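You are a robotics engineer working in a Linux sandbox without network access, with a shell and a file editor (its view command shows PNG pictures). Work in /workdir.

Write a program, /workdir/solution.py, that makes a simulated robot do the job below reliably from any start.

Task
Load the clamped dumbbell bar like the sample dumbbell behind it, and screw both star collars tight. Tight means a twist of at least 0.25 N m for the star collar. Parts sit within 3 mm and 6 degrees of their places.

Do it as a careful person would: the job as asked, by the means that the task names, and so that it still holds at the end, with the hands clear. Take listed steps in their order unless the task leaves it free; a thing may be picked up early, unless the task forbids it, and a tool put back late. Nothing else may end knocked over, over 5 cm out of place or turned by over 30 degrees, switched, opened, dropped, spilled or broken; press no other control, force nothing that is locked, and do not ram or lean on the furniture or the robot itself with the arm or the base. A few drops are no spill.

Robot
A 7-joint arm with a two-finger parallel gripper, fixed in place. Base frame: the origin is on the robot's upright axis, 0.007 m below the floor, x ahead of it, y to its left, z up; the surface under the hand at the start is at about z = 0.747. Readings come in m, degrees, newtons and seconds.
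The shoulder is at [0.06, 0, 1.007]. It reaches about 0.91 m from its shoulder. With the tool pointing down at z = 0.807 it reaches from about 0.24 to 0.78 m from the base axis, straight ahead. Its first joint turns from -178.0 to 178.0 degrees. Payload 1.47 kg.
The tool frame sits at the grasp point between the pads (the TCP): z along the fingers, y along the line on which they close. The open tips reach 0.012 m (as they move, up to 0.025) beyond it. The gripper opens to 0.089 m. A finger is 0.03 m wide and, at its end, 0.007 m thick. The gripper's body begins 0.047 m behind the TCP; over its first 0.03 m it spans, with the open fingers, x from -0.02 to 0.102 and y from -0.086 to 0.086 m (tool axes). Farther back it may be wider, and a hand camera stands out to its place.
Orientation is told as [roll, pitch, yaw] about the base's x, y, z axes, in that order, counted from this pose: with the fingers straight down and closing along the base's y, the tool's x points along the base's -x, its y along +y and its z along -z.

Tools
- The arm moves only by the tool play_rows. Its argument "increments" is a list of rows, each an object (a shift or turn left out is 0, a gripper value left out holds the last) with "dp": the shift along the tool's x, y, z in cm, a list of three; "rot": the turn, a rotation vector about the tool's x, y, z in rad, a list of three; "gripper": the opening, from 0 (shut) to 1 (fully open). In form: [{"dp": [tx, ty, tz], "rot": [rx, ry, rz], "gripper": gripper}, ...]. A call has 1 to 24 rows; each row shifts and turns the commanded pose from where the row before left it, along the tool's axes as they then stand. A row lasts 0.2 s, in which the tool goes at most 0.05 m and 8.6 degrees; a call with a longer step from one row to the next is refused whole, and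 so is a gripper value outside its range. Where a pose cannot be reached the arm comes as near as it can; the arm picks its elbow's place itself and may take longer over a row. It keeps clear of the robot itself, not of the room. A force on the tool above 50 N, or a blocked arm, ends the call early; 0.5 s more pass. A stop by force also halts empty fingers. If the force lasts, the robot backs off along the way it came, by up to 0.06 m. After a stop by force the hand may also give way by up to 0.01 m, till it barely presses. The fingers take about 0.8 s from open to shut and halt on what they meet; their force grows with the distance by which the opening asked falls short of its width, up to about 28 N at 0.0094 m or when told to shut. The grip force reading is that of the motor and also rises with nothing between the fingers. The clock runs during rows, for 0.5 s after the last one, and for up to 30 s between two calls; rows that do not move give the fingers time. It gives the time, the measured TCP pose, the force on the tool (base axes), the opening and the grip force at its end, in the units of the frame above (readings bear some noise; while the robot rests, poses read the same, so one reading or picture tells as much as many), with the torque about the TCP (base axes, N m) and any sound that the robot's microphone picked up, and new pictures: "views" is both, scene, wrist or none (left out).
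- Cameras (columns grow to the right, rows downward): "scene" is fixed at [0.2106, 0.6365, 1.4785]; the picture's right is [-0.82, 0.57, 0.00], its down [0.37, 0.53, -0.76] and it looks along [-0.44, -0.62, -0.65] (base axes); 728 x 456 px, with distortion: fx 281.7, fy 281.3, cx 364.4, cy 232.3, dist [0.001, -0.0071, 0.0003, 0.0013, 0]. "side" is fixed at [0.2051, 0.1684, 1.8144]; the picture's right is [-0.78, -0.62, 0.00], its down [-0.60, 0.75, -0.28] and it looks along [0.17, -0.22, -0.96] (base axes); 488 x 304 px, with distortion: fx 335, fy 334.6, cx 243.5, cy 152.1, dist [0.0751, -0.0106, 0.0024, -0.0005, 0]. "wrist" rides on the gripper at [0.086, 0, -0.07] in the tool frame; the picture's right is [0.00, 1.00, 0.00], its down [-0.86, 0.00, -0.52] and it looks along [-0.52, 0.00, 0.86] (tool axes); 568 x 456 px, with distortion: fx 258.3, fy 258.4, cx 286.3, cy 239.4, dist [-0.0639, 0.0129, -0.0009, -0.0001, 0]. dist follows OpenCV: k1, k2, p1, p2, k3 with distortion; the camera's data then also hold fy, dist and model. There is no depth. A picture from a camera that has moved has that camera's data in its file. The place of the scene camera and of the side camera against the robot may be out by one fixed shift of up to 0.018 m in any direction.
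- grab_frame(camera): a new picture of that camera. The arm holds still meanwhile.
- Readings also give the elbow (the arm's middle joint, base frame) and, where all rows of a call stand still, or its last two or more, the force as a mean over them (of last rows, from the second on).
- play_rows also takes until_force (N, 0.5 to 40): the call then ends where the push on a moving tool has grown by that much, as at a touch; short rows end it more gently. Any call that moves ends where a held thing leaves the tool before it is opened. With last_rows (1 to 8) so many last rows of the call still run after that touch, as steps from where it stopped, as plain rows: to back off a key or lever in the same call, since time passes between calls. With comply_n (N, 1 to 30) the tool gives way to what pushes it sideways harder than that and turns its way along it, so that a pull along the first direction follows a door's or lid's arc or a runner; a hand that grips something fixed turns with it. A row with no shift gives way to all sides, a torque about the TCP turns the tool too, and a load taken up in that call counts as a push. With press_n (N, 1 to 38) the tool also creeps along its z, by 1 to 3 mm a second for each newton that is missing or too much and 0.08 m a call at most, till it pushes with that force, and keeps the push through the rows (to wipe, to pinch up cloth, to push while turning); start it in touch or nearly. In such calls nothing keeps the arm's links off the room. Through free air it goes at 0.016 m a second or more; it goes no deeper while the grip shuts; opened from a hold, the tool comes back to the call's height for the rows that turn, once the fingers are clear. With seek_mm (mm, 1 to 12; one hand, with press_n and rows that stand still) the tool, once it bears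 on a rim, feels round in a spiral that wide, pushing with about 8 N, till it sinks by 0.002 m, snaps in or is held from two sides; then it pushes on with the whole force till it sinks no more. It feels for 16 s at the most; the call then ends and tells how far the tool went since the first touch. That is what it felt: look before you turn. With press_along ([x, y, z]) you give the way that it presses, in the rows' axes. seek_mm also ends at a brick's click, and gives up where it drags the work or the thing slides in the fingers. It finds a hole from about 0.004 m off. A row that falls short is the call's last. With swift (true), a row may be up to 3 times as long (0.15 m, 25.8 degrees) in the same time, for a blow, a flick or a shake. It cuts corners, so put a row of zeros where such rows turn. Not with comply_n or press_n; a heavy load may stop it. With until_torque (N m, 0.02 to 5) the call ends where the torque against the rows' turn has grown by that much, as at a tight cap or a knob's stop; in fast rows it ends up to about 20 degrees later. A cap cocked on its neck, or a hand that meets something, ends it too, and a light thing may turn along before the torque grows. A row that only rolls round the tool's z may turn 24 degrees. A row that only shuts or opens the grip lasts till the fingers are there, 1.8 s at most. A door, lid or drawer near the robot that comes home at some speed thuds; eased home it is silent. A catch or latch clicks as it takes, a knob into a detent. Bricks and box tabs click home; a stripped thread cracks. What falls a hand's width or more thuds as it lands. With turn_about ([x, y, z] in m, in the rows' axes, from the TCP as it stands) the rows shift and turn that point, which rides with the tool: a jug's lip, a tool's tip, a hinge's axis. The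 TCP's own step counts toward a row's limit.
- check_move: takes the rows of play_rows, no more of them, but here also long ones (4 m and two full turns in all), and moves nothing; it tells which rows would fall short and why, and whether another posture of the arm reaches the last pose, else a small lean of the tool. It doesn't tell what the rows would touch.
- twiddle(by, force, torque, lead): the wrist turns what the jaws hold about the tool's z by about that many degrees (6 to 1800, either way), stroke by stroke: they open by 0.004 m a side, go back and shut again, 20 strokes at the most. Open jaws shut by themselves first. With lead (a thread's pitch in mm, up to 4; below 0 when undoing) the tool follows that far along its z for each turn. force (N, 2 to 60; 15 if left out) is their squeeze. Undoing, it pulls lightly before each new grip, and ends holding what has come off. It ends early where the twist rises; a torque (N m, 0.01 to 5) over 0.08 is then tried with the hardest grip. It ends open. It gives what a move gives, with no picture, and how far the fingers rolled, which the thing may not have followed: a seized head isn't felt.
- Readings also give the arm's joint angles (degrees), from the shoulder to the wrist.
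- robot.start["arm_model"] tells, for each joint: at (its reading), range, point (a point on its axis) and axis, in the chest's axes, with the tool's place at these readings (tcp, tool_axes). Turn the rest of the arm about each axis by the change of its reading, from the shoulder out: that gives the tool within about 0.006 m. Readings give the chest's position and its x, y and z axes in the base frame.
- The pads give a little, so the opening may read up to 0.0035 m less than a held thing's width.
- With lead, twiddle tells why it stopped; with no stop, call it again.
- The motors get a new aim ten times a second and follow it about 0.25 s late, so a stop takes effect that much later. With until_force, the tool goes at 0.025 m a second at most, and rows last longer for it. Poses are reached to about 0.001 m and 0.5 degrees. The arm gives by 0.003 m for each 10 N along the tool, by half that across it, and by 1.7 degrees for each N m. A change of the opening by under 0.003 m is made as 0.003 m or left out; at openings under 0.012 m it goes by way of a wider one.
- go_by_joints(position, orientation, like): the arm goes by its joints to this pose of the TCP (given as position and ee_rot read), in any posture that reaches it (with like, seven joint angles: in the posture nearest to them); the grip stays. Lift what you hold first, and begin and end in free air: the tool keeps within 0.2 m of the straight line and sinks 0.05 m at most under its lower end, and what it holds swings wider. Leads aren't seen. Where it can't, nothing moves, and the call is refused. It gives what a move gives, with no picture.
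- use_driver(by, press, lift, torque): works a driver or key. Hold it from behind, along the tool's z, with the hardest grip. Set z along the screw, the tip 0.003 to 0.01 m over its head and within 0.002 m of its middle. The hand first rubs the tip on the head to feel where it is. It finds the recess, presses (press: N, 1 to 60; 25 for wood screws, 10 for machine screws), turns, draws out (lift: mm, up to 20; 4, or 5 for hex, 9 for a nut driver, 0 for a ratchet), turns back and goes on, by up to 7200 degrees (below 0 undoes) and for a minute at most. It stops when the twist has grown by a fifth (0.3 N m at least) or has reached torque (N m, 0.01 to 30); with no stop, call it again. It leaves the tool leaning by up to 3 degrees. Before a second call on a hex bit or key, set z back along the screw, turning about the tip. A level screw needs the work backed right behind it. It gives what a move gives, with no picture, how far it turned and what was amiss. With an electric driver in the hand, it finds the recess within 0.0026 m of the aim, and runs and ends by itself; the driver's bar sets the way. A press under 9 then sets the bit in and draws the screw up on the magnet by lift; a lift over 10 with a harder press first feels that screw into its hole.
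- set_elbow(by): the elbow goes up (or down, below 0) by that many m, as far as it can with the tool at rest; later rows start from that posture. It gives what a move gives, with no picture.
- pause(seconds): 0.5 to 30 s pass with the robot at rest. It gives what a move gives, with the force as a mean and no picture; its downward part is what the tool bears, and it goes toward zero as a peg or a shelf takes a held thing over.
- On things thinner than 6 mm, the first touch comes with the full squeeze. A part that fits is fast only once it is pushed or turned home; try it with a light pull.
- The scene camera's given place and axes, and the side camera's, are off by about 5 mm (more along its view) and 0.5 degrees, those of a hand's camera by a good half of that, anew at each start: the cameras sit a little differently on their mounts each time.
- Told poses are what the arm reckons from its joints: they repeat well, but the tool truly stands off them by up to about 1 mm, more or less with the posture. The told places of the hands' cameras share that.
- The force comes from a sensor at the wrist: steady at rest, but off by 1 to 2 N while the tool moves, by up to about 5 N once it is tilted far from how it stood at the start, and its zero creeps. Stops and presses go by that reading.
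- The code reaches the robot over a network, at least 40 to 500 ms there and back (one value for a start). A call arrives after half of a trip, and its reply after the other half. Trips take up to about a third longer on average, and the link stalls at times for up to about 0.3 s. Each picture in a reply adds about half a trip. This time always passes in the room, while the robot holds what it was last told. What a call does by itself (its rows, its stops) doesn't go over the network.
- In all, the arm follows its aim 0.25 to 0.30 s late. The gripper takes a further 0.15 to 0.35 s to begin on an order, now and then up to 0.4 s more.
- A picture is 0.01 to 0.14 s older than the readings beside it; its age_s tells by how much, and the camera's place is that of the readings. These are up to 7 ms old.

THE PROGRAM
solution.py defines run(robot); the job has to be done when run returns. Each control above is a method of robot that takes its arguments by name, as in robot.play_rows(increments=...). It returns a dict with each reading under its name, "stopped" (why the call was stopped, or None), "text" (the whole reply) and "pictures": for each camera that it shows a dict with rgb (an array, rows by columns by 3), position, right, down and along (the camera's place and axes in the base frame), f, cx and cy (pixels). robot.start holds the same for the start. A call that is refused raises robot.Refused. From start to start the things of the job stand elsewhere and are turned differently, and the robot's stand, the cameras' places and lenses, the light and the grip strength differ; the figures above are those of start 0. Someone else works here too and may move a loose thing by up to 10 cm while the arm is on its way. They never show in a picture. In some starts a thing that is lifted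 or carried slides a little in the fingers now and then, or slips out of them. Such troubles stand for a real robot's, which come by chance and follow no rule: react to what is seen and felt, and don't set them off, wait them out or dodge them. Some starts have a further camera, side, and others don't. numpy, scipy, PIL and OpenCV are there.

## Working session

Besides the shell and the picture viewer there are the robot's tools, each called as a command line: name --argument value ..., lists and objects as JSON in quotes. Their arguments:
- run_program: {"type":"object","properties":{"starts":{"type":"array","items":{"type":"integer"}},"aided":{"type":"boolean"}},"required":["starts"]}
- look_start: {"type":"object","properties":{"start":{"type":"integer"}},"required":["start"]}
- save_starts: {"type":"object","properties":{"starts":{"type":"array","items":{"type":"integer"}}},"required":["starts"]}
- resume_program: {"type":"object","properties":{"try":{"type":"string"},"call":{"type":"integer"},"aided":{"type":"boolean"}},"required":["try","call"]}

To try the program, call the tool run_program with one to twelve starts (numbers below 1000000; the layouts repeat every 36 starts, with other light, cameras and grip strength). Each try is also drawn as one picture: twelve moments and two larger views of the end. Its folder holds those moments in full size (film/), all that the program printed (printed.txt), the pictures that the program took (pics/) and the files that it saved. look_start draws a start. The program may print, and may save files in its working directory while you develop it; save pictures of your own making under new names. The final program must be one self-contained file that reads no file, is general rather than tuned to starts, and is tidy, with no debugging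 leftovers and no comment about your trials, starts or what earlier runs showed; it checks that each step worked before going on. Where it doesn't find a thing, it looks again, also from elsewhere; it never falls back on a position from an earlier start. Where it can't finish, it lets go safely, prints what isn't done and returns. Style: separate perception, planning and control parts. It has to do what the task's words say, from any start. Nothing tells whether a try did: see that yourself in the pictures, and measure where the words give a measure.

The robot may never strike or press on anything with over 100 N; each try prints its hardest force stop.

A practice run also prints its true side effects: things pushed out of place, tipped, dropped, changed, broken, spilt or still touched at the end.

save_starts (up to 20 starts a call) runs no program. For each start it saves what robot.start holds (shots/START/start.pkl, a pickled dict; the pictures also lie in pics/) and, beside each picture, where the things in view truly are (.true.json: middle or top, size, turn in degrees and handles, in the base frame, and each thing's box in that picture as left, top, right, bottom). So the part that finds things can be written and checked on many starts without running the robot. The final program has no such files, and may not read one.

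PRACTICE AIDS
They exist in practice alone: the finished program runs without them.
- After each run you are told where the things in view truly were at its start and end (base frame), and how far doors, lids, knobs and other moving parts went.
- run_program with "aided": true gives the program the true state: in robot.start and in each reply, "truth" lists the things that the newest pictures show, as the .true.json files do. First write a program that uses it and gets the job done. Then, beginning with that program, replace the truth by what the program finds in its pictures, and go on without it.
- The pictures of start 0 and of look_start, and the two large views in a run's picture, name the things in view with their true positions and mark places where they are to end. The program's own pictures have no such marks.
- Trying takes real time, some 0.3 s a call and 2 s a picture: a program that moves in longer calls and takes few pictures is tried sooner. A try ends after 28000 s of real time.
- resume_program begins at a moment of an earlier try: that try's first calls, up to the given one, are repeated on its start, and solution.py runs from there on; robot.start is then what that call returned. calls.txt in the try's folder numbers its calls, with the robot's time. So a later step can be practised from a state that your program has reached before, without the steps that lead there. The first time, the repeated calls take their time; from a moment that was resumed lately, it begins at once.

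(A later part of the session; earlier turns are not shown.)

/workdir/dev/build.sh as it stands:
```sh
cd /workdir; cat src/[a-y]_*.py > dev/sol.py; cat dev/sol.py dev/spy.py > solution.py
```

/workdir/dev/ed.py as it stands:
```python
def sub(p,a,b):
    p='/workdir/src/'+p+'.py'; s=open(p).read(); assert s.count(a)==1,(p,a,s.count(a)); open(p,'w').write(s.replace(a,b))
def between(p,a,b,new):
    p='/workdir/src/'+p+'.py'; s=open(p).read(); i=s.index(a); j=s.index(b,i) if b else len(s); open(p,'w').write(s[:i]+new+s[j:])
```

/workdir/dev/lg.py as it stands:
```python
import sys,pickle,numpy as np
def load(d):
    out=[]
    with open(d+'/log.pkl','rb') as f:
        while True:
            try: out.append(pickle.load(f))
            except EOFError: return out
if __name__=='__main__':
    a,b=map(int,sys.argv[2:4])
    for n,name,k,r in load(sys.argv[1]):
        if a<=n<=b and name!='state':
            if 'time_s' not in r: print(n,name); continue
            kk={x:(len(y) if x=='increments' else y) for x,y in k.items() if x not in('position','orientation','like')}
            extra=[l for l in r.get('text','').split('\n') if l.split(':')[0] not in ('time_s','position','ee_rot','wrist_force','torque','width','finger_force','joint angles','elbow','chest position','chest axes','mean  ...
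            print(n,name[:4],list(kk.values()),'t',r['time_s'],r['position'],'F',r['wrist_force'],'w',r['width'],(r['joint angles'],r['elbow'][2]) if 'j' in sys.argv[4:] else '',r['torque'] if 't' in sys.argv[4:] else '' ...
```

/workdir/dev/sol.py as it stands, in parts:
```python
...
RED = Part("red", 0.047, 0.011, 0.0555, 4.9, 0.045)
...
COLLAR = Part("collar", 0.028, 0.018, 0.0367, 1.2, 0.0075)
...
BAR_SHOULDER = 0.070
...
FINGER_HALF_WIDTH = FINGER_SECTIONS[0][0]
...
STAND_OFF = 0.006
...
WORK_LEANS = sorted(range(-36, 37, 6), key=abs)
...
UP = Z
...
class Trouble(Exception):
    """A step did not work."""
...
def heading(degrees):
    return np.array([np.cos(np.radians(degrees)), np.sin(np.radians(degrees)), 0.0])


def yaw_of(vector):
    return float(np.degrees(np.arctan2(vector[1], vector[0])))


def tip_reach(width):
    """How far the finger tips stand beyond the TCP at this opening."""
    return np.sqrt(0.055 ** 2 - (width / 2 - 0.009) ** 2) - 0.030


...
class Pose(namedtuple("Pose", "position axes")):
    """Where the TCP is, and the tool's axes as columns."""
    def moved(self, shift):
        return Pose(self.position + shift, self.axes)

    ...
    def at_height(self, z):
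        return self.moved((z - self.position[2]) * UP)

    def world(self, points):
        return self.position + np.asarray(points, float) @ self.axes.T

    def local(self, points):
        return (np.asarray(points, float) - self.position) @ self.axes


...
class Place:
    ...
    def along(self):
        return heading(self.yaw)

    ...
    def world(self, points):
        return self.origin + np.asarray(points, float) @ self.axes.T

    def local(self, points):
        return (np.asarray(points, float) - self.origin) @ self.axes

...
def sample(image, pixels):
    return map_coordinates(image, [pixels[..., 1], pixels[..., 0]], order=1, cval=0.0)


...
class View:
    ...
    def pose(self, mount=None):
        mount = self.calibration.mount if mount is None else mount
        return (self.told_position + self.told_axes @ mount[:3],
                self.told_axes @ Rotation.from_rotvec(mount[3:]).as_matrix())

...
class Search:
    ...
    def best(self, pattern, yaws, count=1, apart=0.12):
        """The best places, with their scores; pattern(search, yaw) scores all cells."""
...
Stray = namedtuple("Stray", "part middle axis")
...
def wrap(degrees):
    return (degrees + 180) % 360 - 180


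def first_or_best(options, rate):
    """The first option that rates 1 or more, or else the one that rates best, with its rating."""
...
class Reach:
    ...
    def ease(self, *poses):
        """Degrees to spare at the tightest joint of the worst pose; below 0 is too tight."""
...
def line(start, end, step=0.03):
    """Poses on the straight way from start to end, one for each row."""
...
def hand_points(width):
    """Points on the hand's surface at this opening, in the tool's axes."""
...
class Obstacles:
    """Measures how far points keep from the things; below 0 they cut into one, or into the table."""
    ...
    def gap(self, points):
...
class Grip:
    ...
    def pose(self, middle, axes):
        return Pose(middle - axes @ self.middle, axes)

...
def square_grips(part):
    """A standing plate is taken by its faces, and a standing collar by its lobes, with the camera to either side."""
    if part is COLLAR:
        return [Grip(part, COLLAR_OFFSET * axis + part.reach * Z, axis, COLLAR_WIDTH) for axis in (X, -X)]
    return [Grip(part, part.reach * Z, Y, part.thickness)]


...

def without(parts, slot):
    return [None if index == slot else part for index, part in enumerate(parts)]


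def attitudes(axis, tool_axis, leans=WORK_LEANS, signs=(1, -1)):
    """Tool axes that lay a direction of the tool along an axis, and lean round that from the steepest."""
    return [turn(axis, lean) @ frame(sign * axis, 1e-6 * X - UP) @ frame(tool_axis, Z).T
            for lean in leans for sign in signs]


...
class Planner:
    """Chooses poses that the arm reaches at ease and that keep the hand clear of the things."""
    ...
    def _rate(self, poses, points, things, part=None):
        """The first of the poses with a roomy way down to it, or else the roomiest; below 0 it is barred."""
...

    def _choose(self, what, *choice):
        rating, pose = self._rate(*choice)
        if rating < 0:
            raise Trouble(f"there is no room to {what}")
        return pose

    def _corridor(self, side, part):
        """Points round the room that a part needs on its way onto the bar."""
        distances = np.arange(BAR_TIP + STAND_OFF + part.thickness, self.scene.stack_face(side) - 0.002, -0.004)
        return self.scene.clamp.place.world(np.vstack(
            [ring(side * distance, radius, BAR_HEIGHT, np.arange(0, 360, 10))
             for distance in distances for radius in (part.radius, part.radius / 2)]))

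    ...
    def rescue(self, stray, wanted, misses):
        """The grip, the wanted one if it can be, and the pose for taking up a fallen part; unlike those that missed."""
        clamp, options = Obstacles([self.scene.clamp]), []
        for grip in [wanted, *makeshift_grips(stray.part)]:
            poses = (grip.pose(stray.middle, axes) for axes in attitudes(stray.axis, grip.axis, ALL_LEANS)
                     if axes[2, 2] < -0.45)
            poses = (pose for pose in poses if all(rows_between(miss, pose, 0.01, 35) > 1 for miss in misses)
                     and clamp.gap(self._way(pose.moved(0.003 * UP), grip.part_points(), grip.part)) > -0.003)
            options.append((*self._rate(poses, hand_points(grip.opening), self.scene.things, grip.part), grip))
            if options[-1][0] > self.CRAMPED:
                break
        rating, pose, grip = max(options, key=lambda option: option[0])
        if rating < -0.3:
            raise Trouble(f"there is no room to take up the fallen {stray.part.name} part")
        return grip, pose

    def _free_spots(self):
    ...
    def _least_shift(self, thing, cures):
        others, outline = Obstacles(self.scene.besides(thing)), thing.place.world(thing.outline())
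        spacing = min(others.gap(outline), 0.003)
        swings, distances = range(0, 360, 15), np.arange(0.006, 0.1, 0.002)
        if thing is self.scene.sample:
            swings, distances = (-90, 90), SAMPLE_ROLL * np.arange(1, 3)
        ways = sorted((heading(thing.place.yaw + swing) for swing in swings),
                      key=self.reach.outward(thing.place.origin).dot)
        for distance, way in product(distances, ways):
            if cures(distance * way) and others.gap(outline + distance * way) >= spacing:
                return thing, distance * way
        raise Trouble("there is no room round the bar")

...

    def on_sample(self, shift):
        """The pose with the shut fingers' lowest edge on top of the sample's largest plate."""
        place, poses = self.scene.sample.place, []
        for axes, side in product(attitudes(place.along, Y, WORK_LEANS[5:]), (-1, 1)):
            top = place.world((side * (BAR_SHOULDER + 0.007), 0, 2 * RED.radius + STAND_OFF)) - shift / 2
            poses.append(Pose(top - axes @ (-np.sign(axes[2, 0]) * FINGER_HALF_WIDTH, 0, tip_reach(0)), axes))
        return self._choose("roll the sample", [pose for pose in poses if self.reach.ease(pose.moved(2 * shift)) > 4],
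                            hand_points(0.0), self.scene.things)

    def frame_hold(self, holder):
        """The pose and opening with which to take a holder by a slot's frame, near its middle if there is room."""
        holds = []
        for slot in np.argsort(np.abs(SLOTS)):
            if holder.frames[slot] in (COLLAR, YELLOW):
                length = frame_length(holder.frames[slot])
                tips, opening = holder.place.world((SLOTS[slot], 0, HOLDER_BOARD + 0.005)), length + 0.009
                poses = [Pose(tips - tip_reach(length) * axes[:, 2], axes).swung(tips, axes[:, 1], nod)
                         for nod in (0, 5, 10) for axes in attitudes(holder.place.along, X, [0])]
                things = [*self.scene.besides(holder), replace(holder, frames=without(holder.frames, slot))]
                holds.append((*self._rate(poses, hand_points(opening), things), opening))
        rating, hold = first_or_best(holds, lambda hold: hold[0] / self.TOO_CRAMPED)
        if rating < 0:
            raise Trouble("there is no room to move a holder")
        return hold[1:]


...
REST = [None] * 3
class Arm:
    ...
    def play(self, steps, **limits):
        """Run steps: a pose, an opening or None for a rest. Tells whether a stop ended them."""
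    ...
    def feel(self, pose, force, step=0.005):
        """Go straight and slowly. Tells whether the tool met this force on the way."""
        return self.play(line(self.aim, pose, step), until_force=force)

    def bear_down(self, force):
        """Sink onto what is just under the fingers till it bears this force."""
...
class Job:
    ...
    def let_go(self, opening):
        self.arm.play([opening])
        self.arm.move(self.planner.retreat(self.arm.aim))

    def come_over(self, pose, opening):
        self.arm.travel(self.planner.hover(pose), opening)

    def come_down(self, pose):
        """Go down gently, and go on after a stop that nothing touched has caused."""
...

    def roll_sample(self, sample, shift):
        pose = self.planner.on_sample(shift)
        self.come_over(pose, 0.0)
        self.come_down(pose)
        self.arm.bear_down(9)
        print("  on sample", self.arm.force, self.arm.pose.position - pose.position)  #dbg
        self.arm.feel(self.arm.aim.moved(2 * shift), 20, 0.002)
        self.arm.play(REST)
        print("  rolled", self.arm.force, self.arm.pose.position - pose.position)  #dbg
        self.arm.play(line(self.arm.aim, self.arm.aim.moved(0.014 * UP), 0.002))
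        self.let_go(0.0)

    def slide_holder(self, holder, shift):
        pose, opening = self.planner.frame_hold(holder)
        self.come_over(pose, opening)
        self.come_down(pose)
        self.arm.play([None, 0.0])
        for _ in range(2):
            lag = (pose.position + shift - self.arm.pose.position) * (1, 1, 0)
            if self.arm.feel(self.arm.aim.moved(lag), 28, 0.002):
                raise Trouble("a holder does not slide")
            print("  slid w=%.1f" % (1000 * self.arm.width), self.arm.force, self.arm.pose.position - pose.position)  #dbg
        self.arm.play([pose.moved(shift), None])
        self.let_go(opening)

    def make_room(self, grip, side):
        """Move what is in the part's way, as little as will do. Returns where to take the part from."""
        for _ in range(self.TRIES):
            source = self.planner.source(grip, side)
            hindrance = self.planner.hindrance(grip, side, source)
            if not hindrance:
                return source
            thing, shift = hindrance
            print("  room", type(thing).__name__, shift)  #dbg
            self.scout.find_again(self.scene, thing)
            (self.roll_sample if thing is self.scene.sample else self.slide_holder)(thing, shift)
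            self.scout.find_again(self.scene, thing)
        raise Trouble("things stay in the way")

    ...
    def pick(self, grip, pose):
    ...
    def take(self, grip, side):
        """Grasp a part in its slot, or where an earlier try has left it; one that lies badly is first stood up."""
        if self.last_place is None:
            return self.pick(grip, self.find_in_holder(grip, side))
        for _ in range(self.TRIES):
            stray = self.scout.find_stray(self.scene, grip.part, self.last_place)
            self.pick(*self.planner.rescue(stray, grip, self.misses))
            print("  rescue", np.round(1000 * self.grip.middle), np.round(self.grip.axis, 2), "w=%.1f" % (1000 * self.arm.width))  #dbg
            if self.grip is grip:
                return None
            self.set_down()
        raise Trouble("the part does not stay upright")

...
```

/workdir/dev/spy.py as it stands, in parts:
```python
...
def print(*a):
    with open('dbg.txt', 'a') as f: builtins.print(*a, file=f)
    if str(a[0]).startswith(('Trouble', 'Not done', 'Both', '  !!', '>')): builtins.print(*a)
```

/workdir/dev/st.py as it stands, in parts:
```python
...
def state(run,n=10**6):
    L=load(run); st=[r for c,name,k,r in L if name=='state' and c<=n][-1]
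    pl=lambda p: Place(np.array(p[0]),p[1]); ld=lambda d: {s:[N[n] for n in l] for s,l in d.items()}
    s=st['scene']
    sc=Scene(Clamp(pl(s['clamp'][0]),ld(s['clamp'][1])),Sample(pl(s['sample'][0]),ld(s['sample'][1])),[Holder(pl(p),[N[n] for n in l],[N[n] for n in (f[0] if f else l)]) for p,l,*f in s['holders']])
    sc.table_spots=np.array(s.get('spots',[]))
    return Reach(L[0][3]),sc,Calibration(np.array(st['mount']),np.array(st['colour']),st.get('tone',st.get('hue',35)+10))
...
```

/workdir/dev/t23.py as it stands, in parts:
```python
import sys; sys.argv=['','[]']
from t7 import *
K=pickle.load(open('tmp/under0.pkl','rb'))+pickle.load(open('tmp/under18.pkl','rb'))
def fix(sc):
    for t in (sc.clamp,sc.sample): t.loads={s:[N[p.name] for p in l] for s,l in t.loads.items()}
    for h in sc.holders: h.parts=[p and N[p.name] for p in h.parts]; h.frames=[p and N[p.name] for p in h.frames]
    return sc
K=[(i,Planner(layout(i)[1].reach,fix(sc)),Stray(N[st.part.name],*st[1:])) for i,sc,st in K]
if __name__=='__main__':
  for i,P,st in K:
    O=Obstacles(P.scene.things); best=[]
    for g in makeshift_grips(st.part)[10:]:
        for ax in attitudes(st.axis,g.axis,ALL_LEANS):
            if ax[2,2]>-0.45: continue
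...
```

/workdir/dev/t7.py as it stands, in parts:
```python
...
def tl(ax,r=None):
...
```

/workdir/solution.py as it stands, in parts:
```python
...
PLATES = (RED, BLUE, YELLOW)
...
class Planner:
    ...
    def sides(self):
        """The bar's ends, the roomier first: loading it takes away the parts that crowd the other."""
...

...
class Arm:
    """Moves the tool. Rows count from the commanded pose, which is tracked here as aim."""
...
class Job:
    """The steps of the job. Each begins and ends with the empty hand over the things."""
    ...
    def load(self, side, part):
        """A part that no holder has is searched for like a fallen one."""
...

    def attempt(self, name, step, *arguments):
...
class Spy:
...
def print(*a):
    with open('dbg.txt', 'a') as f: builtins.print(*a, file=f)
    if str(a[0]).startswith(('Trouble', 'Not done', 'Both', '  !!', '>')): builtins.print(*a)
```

```bash
cd /workdir && cat dev/resume.py && cat > tmp/e.py <<'E'
from ed import *
sub('n_plan','''def without(parts, slot):''','''def fingertip(point, axes):
    """The pose with the lowest edge of the shut fingers at this point."""
    return Pose(point - axes @ (-np.sign(axes[2, 0]) * FINGER_HALF_WIDTH, 0, tip_reach(0)), axes)


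def without(parts, slot):''')
between('n_plan','    def on_sample','    def frame_hold','''    def on_sample(self, shift):
        """The pose with a fingertip over the sample's largest plate, and its way while the sample rolls so far."""
        place = self.scene.sample.place
        poses = [fingertip(place.world((side * (BAR_SHOULDER + 0.007), 0, 2 * RED.radius + STAND_OFF)) - shift / 2, axes)
                 for axes in attitudes(place.along, Y, WORK_LEANS[5:]) for side in (-1, 1)]
        poses = [pose for pose in poses if self.reach.ease(pose.moved(2 * shift)) > 4]
        return self._choose("roll the sample", poses, hand_points(0.0), self.scene.things), 2 * shift

    def on_stray(self, stray):
        """The pose with a fingertip over a lying part's edge, and the way that draws the part into the open."""
        obstacles, part, hand = Obstacles(self.scene.things), stray.part, hand_points(0.0)
        ways, options = np.array([heading(yaw) for yaw in range(0, 360, 10)]), []
        for way in ways:
            edge, shift = stray.middle + (part.radius - 0.008) * way + (part.thickness / 2 + 0.003) * UP, 0.03 * way
            poses = (fingertip(edge, axes) for axes in attitudes(np.cross(way, UP), Y, (30, 45, 55, 63, 15)))
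            if obstacles.gap(stray.middle + part.radius * ways + shift) > 0:
                poses = (pose for pose in poses if obstacles.gap(pose.world(hand) + shift - 0.003 * UP) > 0)
                options.append((*self._rate(poses, hand, self.scene.things), shift))
        return self._first_roomy(f"take up the fallen {part.name} part", options)

''')
sub('n_plan','''        rating, hold = first_or_best(holds, lambda hold: hold[0] / self.TOO_CRAMPED)
        if rating < 0:
            raise Trouble("there is no room to move a holder")
        return hold[1:]
''','''        return self._first_roomy("move a holder", holds, self.TOO_CRAMPED)
''')
between('n_plan','    def _choose','    def _corridor','''    @staticmethod
    def _first_roomy(what, options, enough=1.0):
        """Of options that begin with their rating, the rest of the first that rates high enough, or of the best."""
        rating, option = first_or_best(options, lambda option: option[0] / enough)
        if rating < 0:
            raise Trouble(f"there is no room to {what}")
        return option[1:]

    def _choose(self, what, *choice):
        return self._first_roomy(what, [self._rate(*choice)])[0]

''')
between('r_job','    def roll_sample','    def slide_holder','''    def drag(self, pose, shift):
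        """Press a fingertip onto what lies under it and draw that along."""
        self.come_over(pose, 0.0)
        self.come_down(pose)
        self.arm.bear_down(9)
        print("  on it", self.arm.force, self.arm.pose.position - pose.position)  #dbg
        self.arm.feel(self.arm.aim.moved(shift), 20, 0.002)
        self.arm.play(REST)
        print("  dragged", self.arm.force, self.arm.pose.position - pose.position)  #dbg
        self.arm.play(line(self.arm.aim, self.arm.aim.moved(-0.014 * self.arm.aim.axes[:, 2]), 0.002))
        self.let_go(0.0)

''')
sub('r_job','''            (self.roll_sample if thing is self.scene.sample else self.slide_holder)(thing, shift)
''','''            if thing is self.scene.sample:
                self.drag(*self.planner.on_sample(shift))
            else:
                self.slide_holder(thing, shift)
''')
E
dev/py tmp/e.py; sh dev/build.sh; cat > dev/t26.py <<'E'
from t23 import *
import st as S
reach,sc,cal=S.state('runs/031_start146',207)
K=[(146,Planner(reach,sc),Stray(COLLAR,sc.clamp.place.world((-0.108,-0.041,0.009)),UP))]+K
for i,P,st in K:
    o=[]; g=square_grips(st.part)[0]; m0=st.middle
    for k in range(4):
        try: gg,p=P.rescue(st,g,[]); o.append('RESCUE'); break
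        except Trouble: pass
        t=time.time()
        try: p,s=P.on_stray(st)
        except Trouble: o.append('none'); break
        o.append('drag %d slant %s %.0fs'%(wrap(yaw_of(s)-P.scene.clamp.place.yaw),tl(p.axes),time.time()-t)); st=Stray(st.part,st.middle+s,UP)
    print(i,st.part.name,np.round(1000*P.scene.clamp.place.local(m0)[:2]),*o,flush=True)
E
dev/py dev/t26.py
```

```text
"""usage: resume.py rundir call 'python code using job'"""
import sys,subprocess; sys.path.insert(0,'dev')
from lg import load
subprocess.run(['sh','dev/build.sh'])
L=load(sys.argv[1]); n=int(sys.argv[2])
st=[r for c,name,k,r in L if name=='state' and c<=n][-1]
if 'spots' not in st['scene']:
    import st as S; st['scene']['spots']=S.surveyed(sys.argv[1])[1].table_spots.tolist()
first={k:L[0][3][k] for k in ('arm_model','chest position')}
code='\n'.join('        '+l for l in sys.argv[3].split('\n'))
open('solution.py','a').write(f'''
def run(robot):
    st={st!r}
    robot.start.update({first!r})
    robot=Spy(robot); robot.calls={n}
    job=Job(robot); N={{p.name:p for p in (*PLATES,COLLAR)}}; N[None]=None
    job.scout.calibration.mount=np.array(st['mount']); job.scout.calibration.table_colour=np.array(st['colour']); job.scout.calibration.wood_tone=st.get('tone',st.get('hue',35)+10)
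    pl=lambda p: Place(np.array(p[0]),p[1]); ld=lambda d: {{s:[N[n] for n in l] for s,l in d.items()}}
    s=st['scene']
    job.scene=Scene(Clamp(pl(s['clamp'][0]),ld(s['clamp'][1])),Sample(pl(s['sample'][0]),ld(s['sample'][1])),[Holder(pl(p),[N[n] for n in l],[N[n] for n in (f[0] if f else l)]) for p,l,*f in s['holders']])
    job.scene.table_spots=np.array(s['spots']); job.planner=Planner(job.reach,job.scene); arm,scout,scene,planner,reach=job.arm,job.scout,job.scene,job.planner,job.reach
    if 1:
{code}
''')
146 collar [-108.  -41.] none
0 red [104.  -8.] none
0 blue [-101.   -3.] none
3 yellow [109.   8.] none
4 blue [109.  -9.] none
5 blue [107.  -9.] none
7 blue [-101.    1.] none
8 blue [-109.    3.] none
9 blue [-104.   -8.] none
12 blue [101.  -0.] none
15 blue [106.  -8.] none
16 collar [110. -21.] none
20 red [-102.    5.] none
21 blue [ 99. -12.] none
22 blue [109.  -5.] none
24 red [215.  -3.] drag -123 slant 30 2s RESCUE
24 yellow [111.  14.] none
25 blue [103.  -2.] none
31 yellow [-107.   -9.] none
31 red [104.  -9.] none
35 red [-104.  -21.] none
35 blue [112. -11.] none
```

```bash
cd /workdir && cat > tmp/e.py <<'E'
from ed import *
sub('n_plan','np.cross(way, UP), Y, (30','np.cross(UP, way), Y, (30')
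E
dev/py tmp/e.py; sh dev/build.sh; dev/py dev/t26.py
```

```text
146 collar [-108.  -41.] drag 169 slant 63 4s RESCUE
0 red [104.  -8.] drag -8 slant 45 2s RESCUE
0 blue [-101.   -3.] drag 141 slant 45 3s RESCUE
3 yellow [109.   8.] none
4 blue [109.  -9.] drag 27 slant 45 2s RESCUE
5 blue [107.  -9.] drag 16 slant 55 2s RESCUE
7 blue [-101.    1.] drag 155 slant 55 2s RESCUE
8 blue [-109.    3.] drag 146 slant 30(0.2) 2s RESCUE
9 blue [-104.   -8.] drag 167 slant 55 2s RESCUE
12 blue [101.  -0.] none
15 blue [106.  -8.] drag -6 slant 55 2s RESCUE
16 collar [110. -21.] none
20 red [-102.    5.] none
21 blue [ 99. -12.] drag 24 slant 55(0.2) 2s RESCUE
22 blue [109.  -5.] drag 26 slant 45 2s RESCUE
24 red [215.  -3.] none
24 yellow [111.  14.] none
25 blue [103.  -2.] drag 34 slant 55 2s RESCUE
31 yellow [-107.   -9.] drag -166 slant 55 3s RESCUE
31 red [104.  -9.] drag 63 slant 30 2s RESCUE
35 red [-104.  -21.] drag 160 slant 55 2s RESCUE
35 blue [112. -11.] drag 10 slant 45(0.0) 2s RESCUE
```

```bash
cd /workdir && cat > tmp/e.py <<'E'
from ed import *
sub('n_plan','(30, 45, 55, 63, 15)','(30, 45, 55, 63, -30)')
sub('n_plan','if obstacles.gap(stray.middle + part.radius * ways + shift) > 0:','if stray.axis[2] == 1 and obstacles.gap(stray.middle + part.radius * ways + shift) > 0:')
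sub('n_plan','''        if rating < -0.3:
            raise Trouble(f"there is no room to take up the fallen {stray.part.name} part")
        return grip, pose
''','''        return (grip, pose) if rating > -self.CRAMPED else None
''')
sub('n_plan','"""The grip, the wanted one if it can be, and the pose for taking up a fallen part; unlike those that missed."""','"""A grip, the wanted one if it can be, and a pose unlike the misses for taking up a fallen part; or None."""')
sub('r_job','self.arm.aim.moved(-0.014 * self.arm.aim.axes[:, 2]), 0.002','self.arm.aim.at_height(pose.position[2]), 0.002')
sub('r_job','''            self.pick(*self.planner.rescue(stray, grip, self.misses))
''','''            self.last_place, rescue = stray.middle, self.planner.rescue(stray, grip, self.misses)
            if not rescue:
                self.drag(*self.planner.on_stray(stray))
                continue
            self.pick(*rescue)
''')
sub('r_job','''        """Grasp a part in its slot, or where an earlier try has left it; one that lies badly is first stood up."""''','''        """Grasp a part in its slot or where it has fallen; one that lies badly is first drawn out and stood up."""''')
E
dev/py tmp/e.py; grep "==" runs/031_start146/dbg.txt | head -9; dev/py dev/resume.py runs/031_start146 184 'job.last_place=scene.on_bar(-1,0.12)
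job.attempt("collar",job.put_on,-1,COLLAR)'
```

```text
== t=0 call 0 finding the things ()
== t=49 call 33 putting on a red part (-1,)
== t=113 call 59 putting on a red part (-1,)
== t=186 call 89 putting on a blue part (-1,)
== t=251 call 114 putting on a blue part (-1,)
== t=308 call 139 putting on a yellow part (-1,)
== t=380 call 171 putting on a collar part (-1,)
== t=410 call 184 putting on a collar part (-1,)
== t=470 call 207 putting on a collar part (-1,)
```

resume_program --try "031_start146" --call 184 --aided true

```text
start 146: the program ran to its end; ended at 730 s after 117 calls; force stops 0; side effects: none; picture: runs/033_start146/film.png
truly, at the start (base frame, m): red weight plate middle [0.269, 0.375, 0.8], turned 27.0 degrees; red weight plate middle [0.209, 0.493, 0.8], turned 27.0 degrees; blue weight plate middle [0.308, 0.297, 0.789], turned 27.0 degrees; blue weight plate middle [0.229, 0.454, 0.789], turned 27.0 degrees; yellow weight plate middle [0.288, 0.336, 0.781], turned 27.0 degrees; red weight plate middle [0.401, 0.205, 0.8], turned 53.0 degrees; red weight plate middle [0.506, 0.124, 0.8], turned 53.0 degrees; blue weight plate middle [0.366, 0.231, 0.789], turned 53.0 degrees; blue weight plate middle [0.471, 0.151, 0.789], turned 53.0 degrees; yellow weight plate middle [0.541, 0.098, 0.781], turned 53.0 degrees; star collar middle [0.249, 0.414, 0.781], turned -62.0 degrees; star collar middle [0.436, 0.178, 0.781], turned -36.0 degrees; slotted plate holder middle [0.259, 0.395, 0.757], turned -63.0 degrees
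truly, at the end (base frame, m): red weight plate middle [0.269, 0.375, 0.8], turned 27.0 degrees; red weight plate middle [0.209, 0.493, 0.8], turned 27.0 degrees; blue weight plate middle [0.308, 0.297, 0.789], turned 27.0 degrees; blue weight plate middle [0.229, 0.454, 0.789], turned 27.0 degrees; yellow weight plate middle [0.288, 0.336, 0.781], turned 27.0 degrees; red weight plate middle [0.504, 0.353, 0.839], turned 41.0 degrees; red weight plate middle [0.511, 0.345, 0.839], turned -139.0 degrees; blue weight plate middle [0.523, 0.33, 0.839], turned 41.0 degrees; blue weight plate middle [0.518, 0.337, 0.839], turned -139.0 degrees; yellow weight plate middle [0.529, 0.324, 0.839], turned -139.0 degrees; star collar middle [0.249, 0.414, 0.781], turned -62.0 degrees; star collar middle [0.549, 0.301, 0.84], turned 41.0 degrees; slotted plate holder middle [0.453, 0.165, 0.757], turned -37.0 degrees; sample dumbbell middle [0.497, 0.569, 0.792], turned -37.0 degrees; slotted plate holder middle [0.259, 0.395, 0.757], turned -63.0 degrees; sample sign middle [0.696, 0.621, 0.826], turned -36.0 degrees
```

```bash
cd /workdir && cat runs/033_start146/dbg.txt; ls runs/033_start146/film
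```

```text
== t=410 call 184 collar (-1,)
  spot 0.66 [565. 355. 755.]
  spot 0.47 [725. 515. 755.]
  spot 0.69 [563. 357. 755.]
  stray collar 0.41 0.24 [556.7 355.8 751.9] [ 0.04 -0.   -1.  ]
  on it [-6.42 -1.88 11.91] [ 0.0002 -0.0001 -0.0036]
  dragged [-2.42  5.48 10.46] [ 0.0155 -0.0224 -0.0034]
  spot 0.75 [573. 328. 755.]
  spot 0.44 [721. 516. 755.]
  spot 0.73 [575. 330. 755.]
  stray collar 0.46 0.28 [572.6 328.7 751.9] [-0.05 -0.01 -1.  ]
  rescue [-13.   0.  16.] [-0.79 -0.    0.62] w=53.6
  set down [0.5 0.3 1.6] [-1.8  0.9  0.8]
  spot 0.67 [669. 238. 765.]
  spot 0.67 [671. 240. 775.]
  stray collar 0.15 0.19 [668.5 239.4 771.4] [-0.17 -0.98 -0.02]
  rescue [8. 0. 8.] [1. 0. 0.] w=50.0
  took w=50.0 [-0.26 -0.06 -1.36]
  reached 136.6 of 131.0 [8.  0.  7.5] [-0.7  0.3  0.7]
    give [0.  0.1 0.7]
  reached 136.6 of 131.0 [8.  0.2 8.5] [-0.3 -0.7 -1.2]
    give [-0.  -0.3 -0.8]
  reached 136.6 of 131.0 [8.  0.4 6.9] [0.3 0.3 0.6]
    give [ 0.  -0.   0.6]
  pull True -1.1
  short 17.1
00_0s.png
01_24s.png
02_61s.png
03_90s.png
04_127s.png
05_161s.png
06_228s.png
07_286s.png
08_399s.png
09_516s.png
10_685s.png
11_730s.png
```

```bash
cd /workdir && cat > dev/drop.py <<'E'

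def run(robot):
    robot=Spy(robot); job=Job(robot); job.TRIES=4
    rng=np.random.default_rng(int(abs(sum(robot.start['position']))*1e4))
    plan={'at':None}
    play=Arm.play
    def faulty(self,steps,**k):
        if self.holding and plan['at'] is not None and any(isinstance(s,Pose) for s in steps):
            if plan['at']<1:
                n=int(plan['at']*len(steps)); plan['at']=None
                play(self,steps[:n]+[self.width+0.008]+steps[n:n+2]+[None,None])
                print('> dropped at',np.round(1000*job.scene.clamp.place.local(self.pose.position)),'call',robot.calls)
                raise Trouble('test drop')
            plan['at']-=1
        return play(self,steps,**k)
    Arm.play=faulty
    try:
        job.scene=job.attempt("finding the things",job.scout.survey); job.planner=Planner(job.reach,job.scene)
        a,b=job.planner.sides()
        for side,part in [(a,p) for p in (*PLATES,COLLAR)]:
            plan.update(at=rng.uniform(0.4,4.9))
            try: job.load(side,part); print('> done',part.name)
            except Trouble: print('> FAILED',part.name); job.grip=None
    except Trouble as t: print('Not done',t)
E
sh dev/build.sh; cat dev/drop.py >> solution.py; sed -i "s/if str(a\[0\]).startswith(('Trouble', /if 'test drop' not in str(a[0]) and str(a[0]).startswith(('Trouble', /" solution.py
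```

```text
(no output)
```

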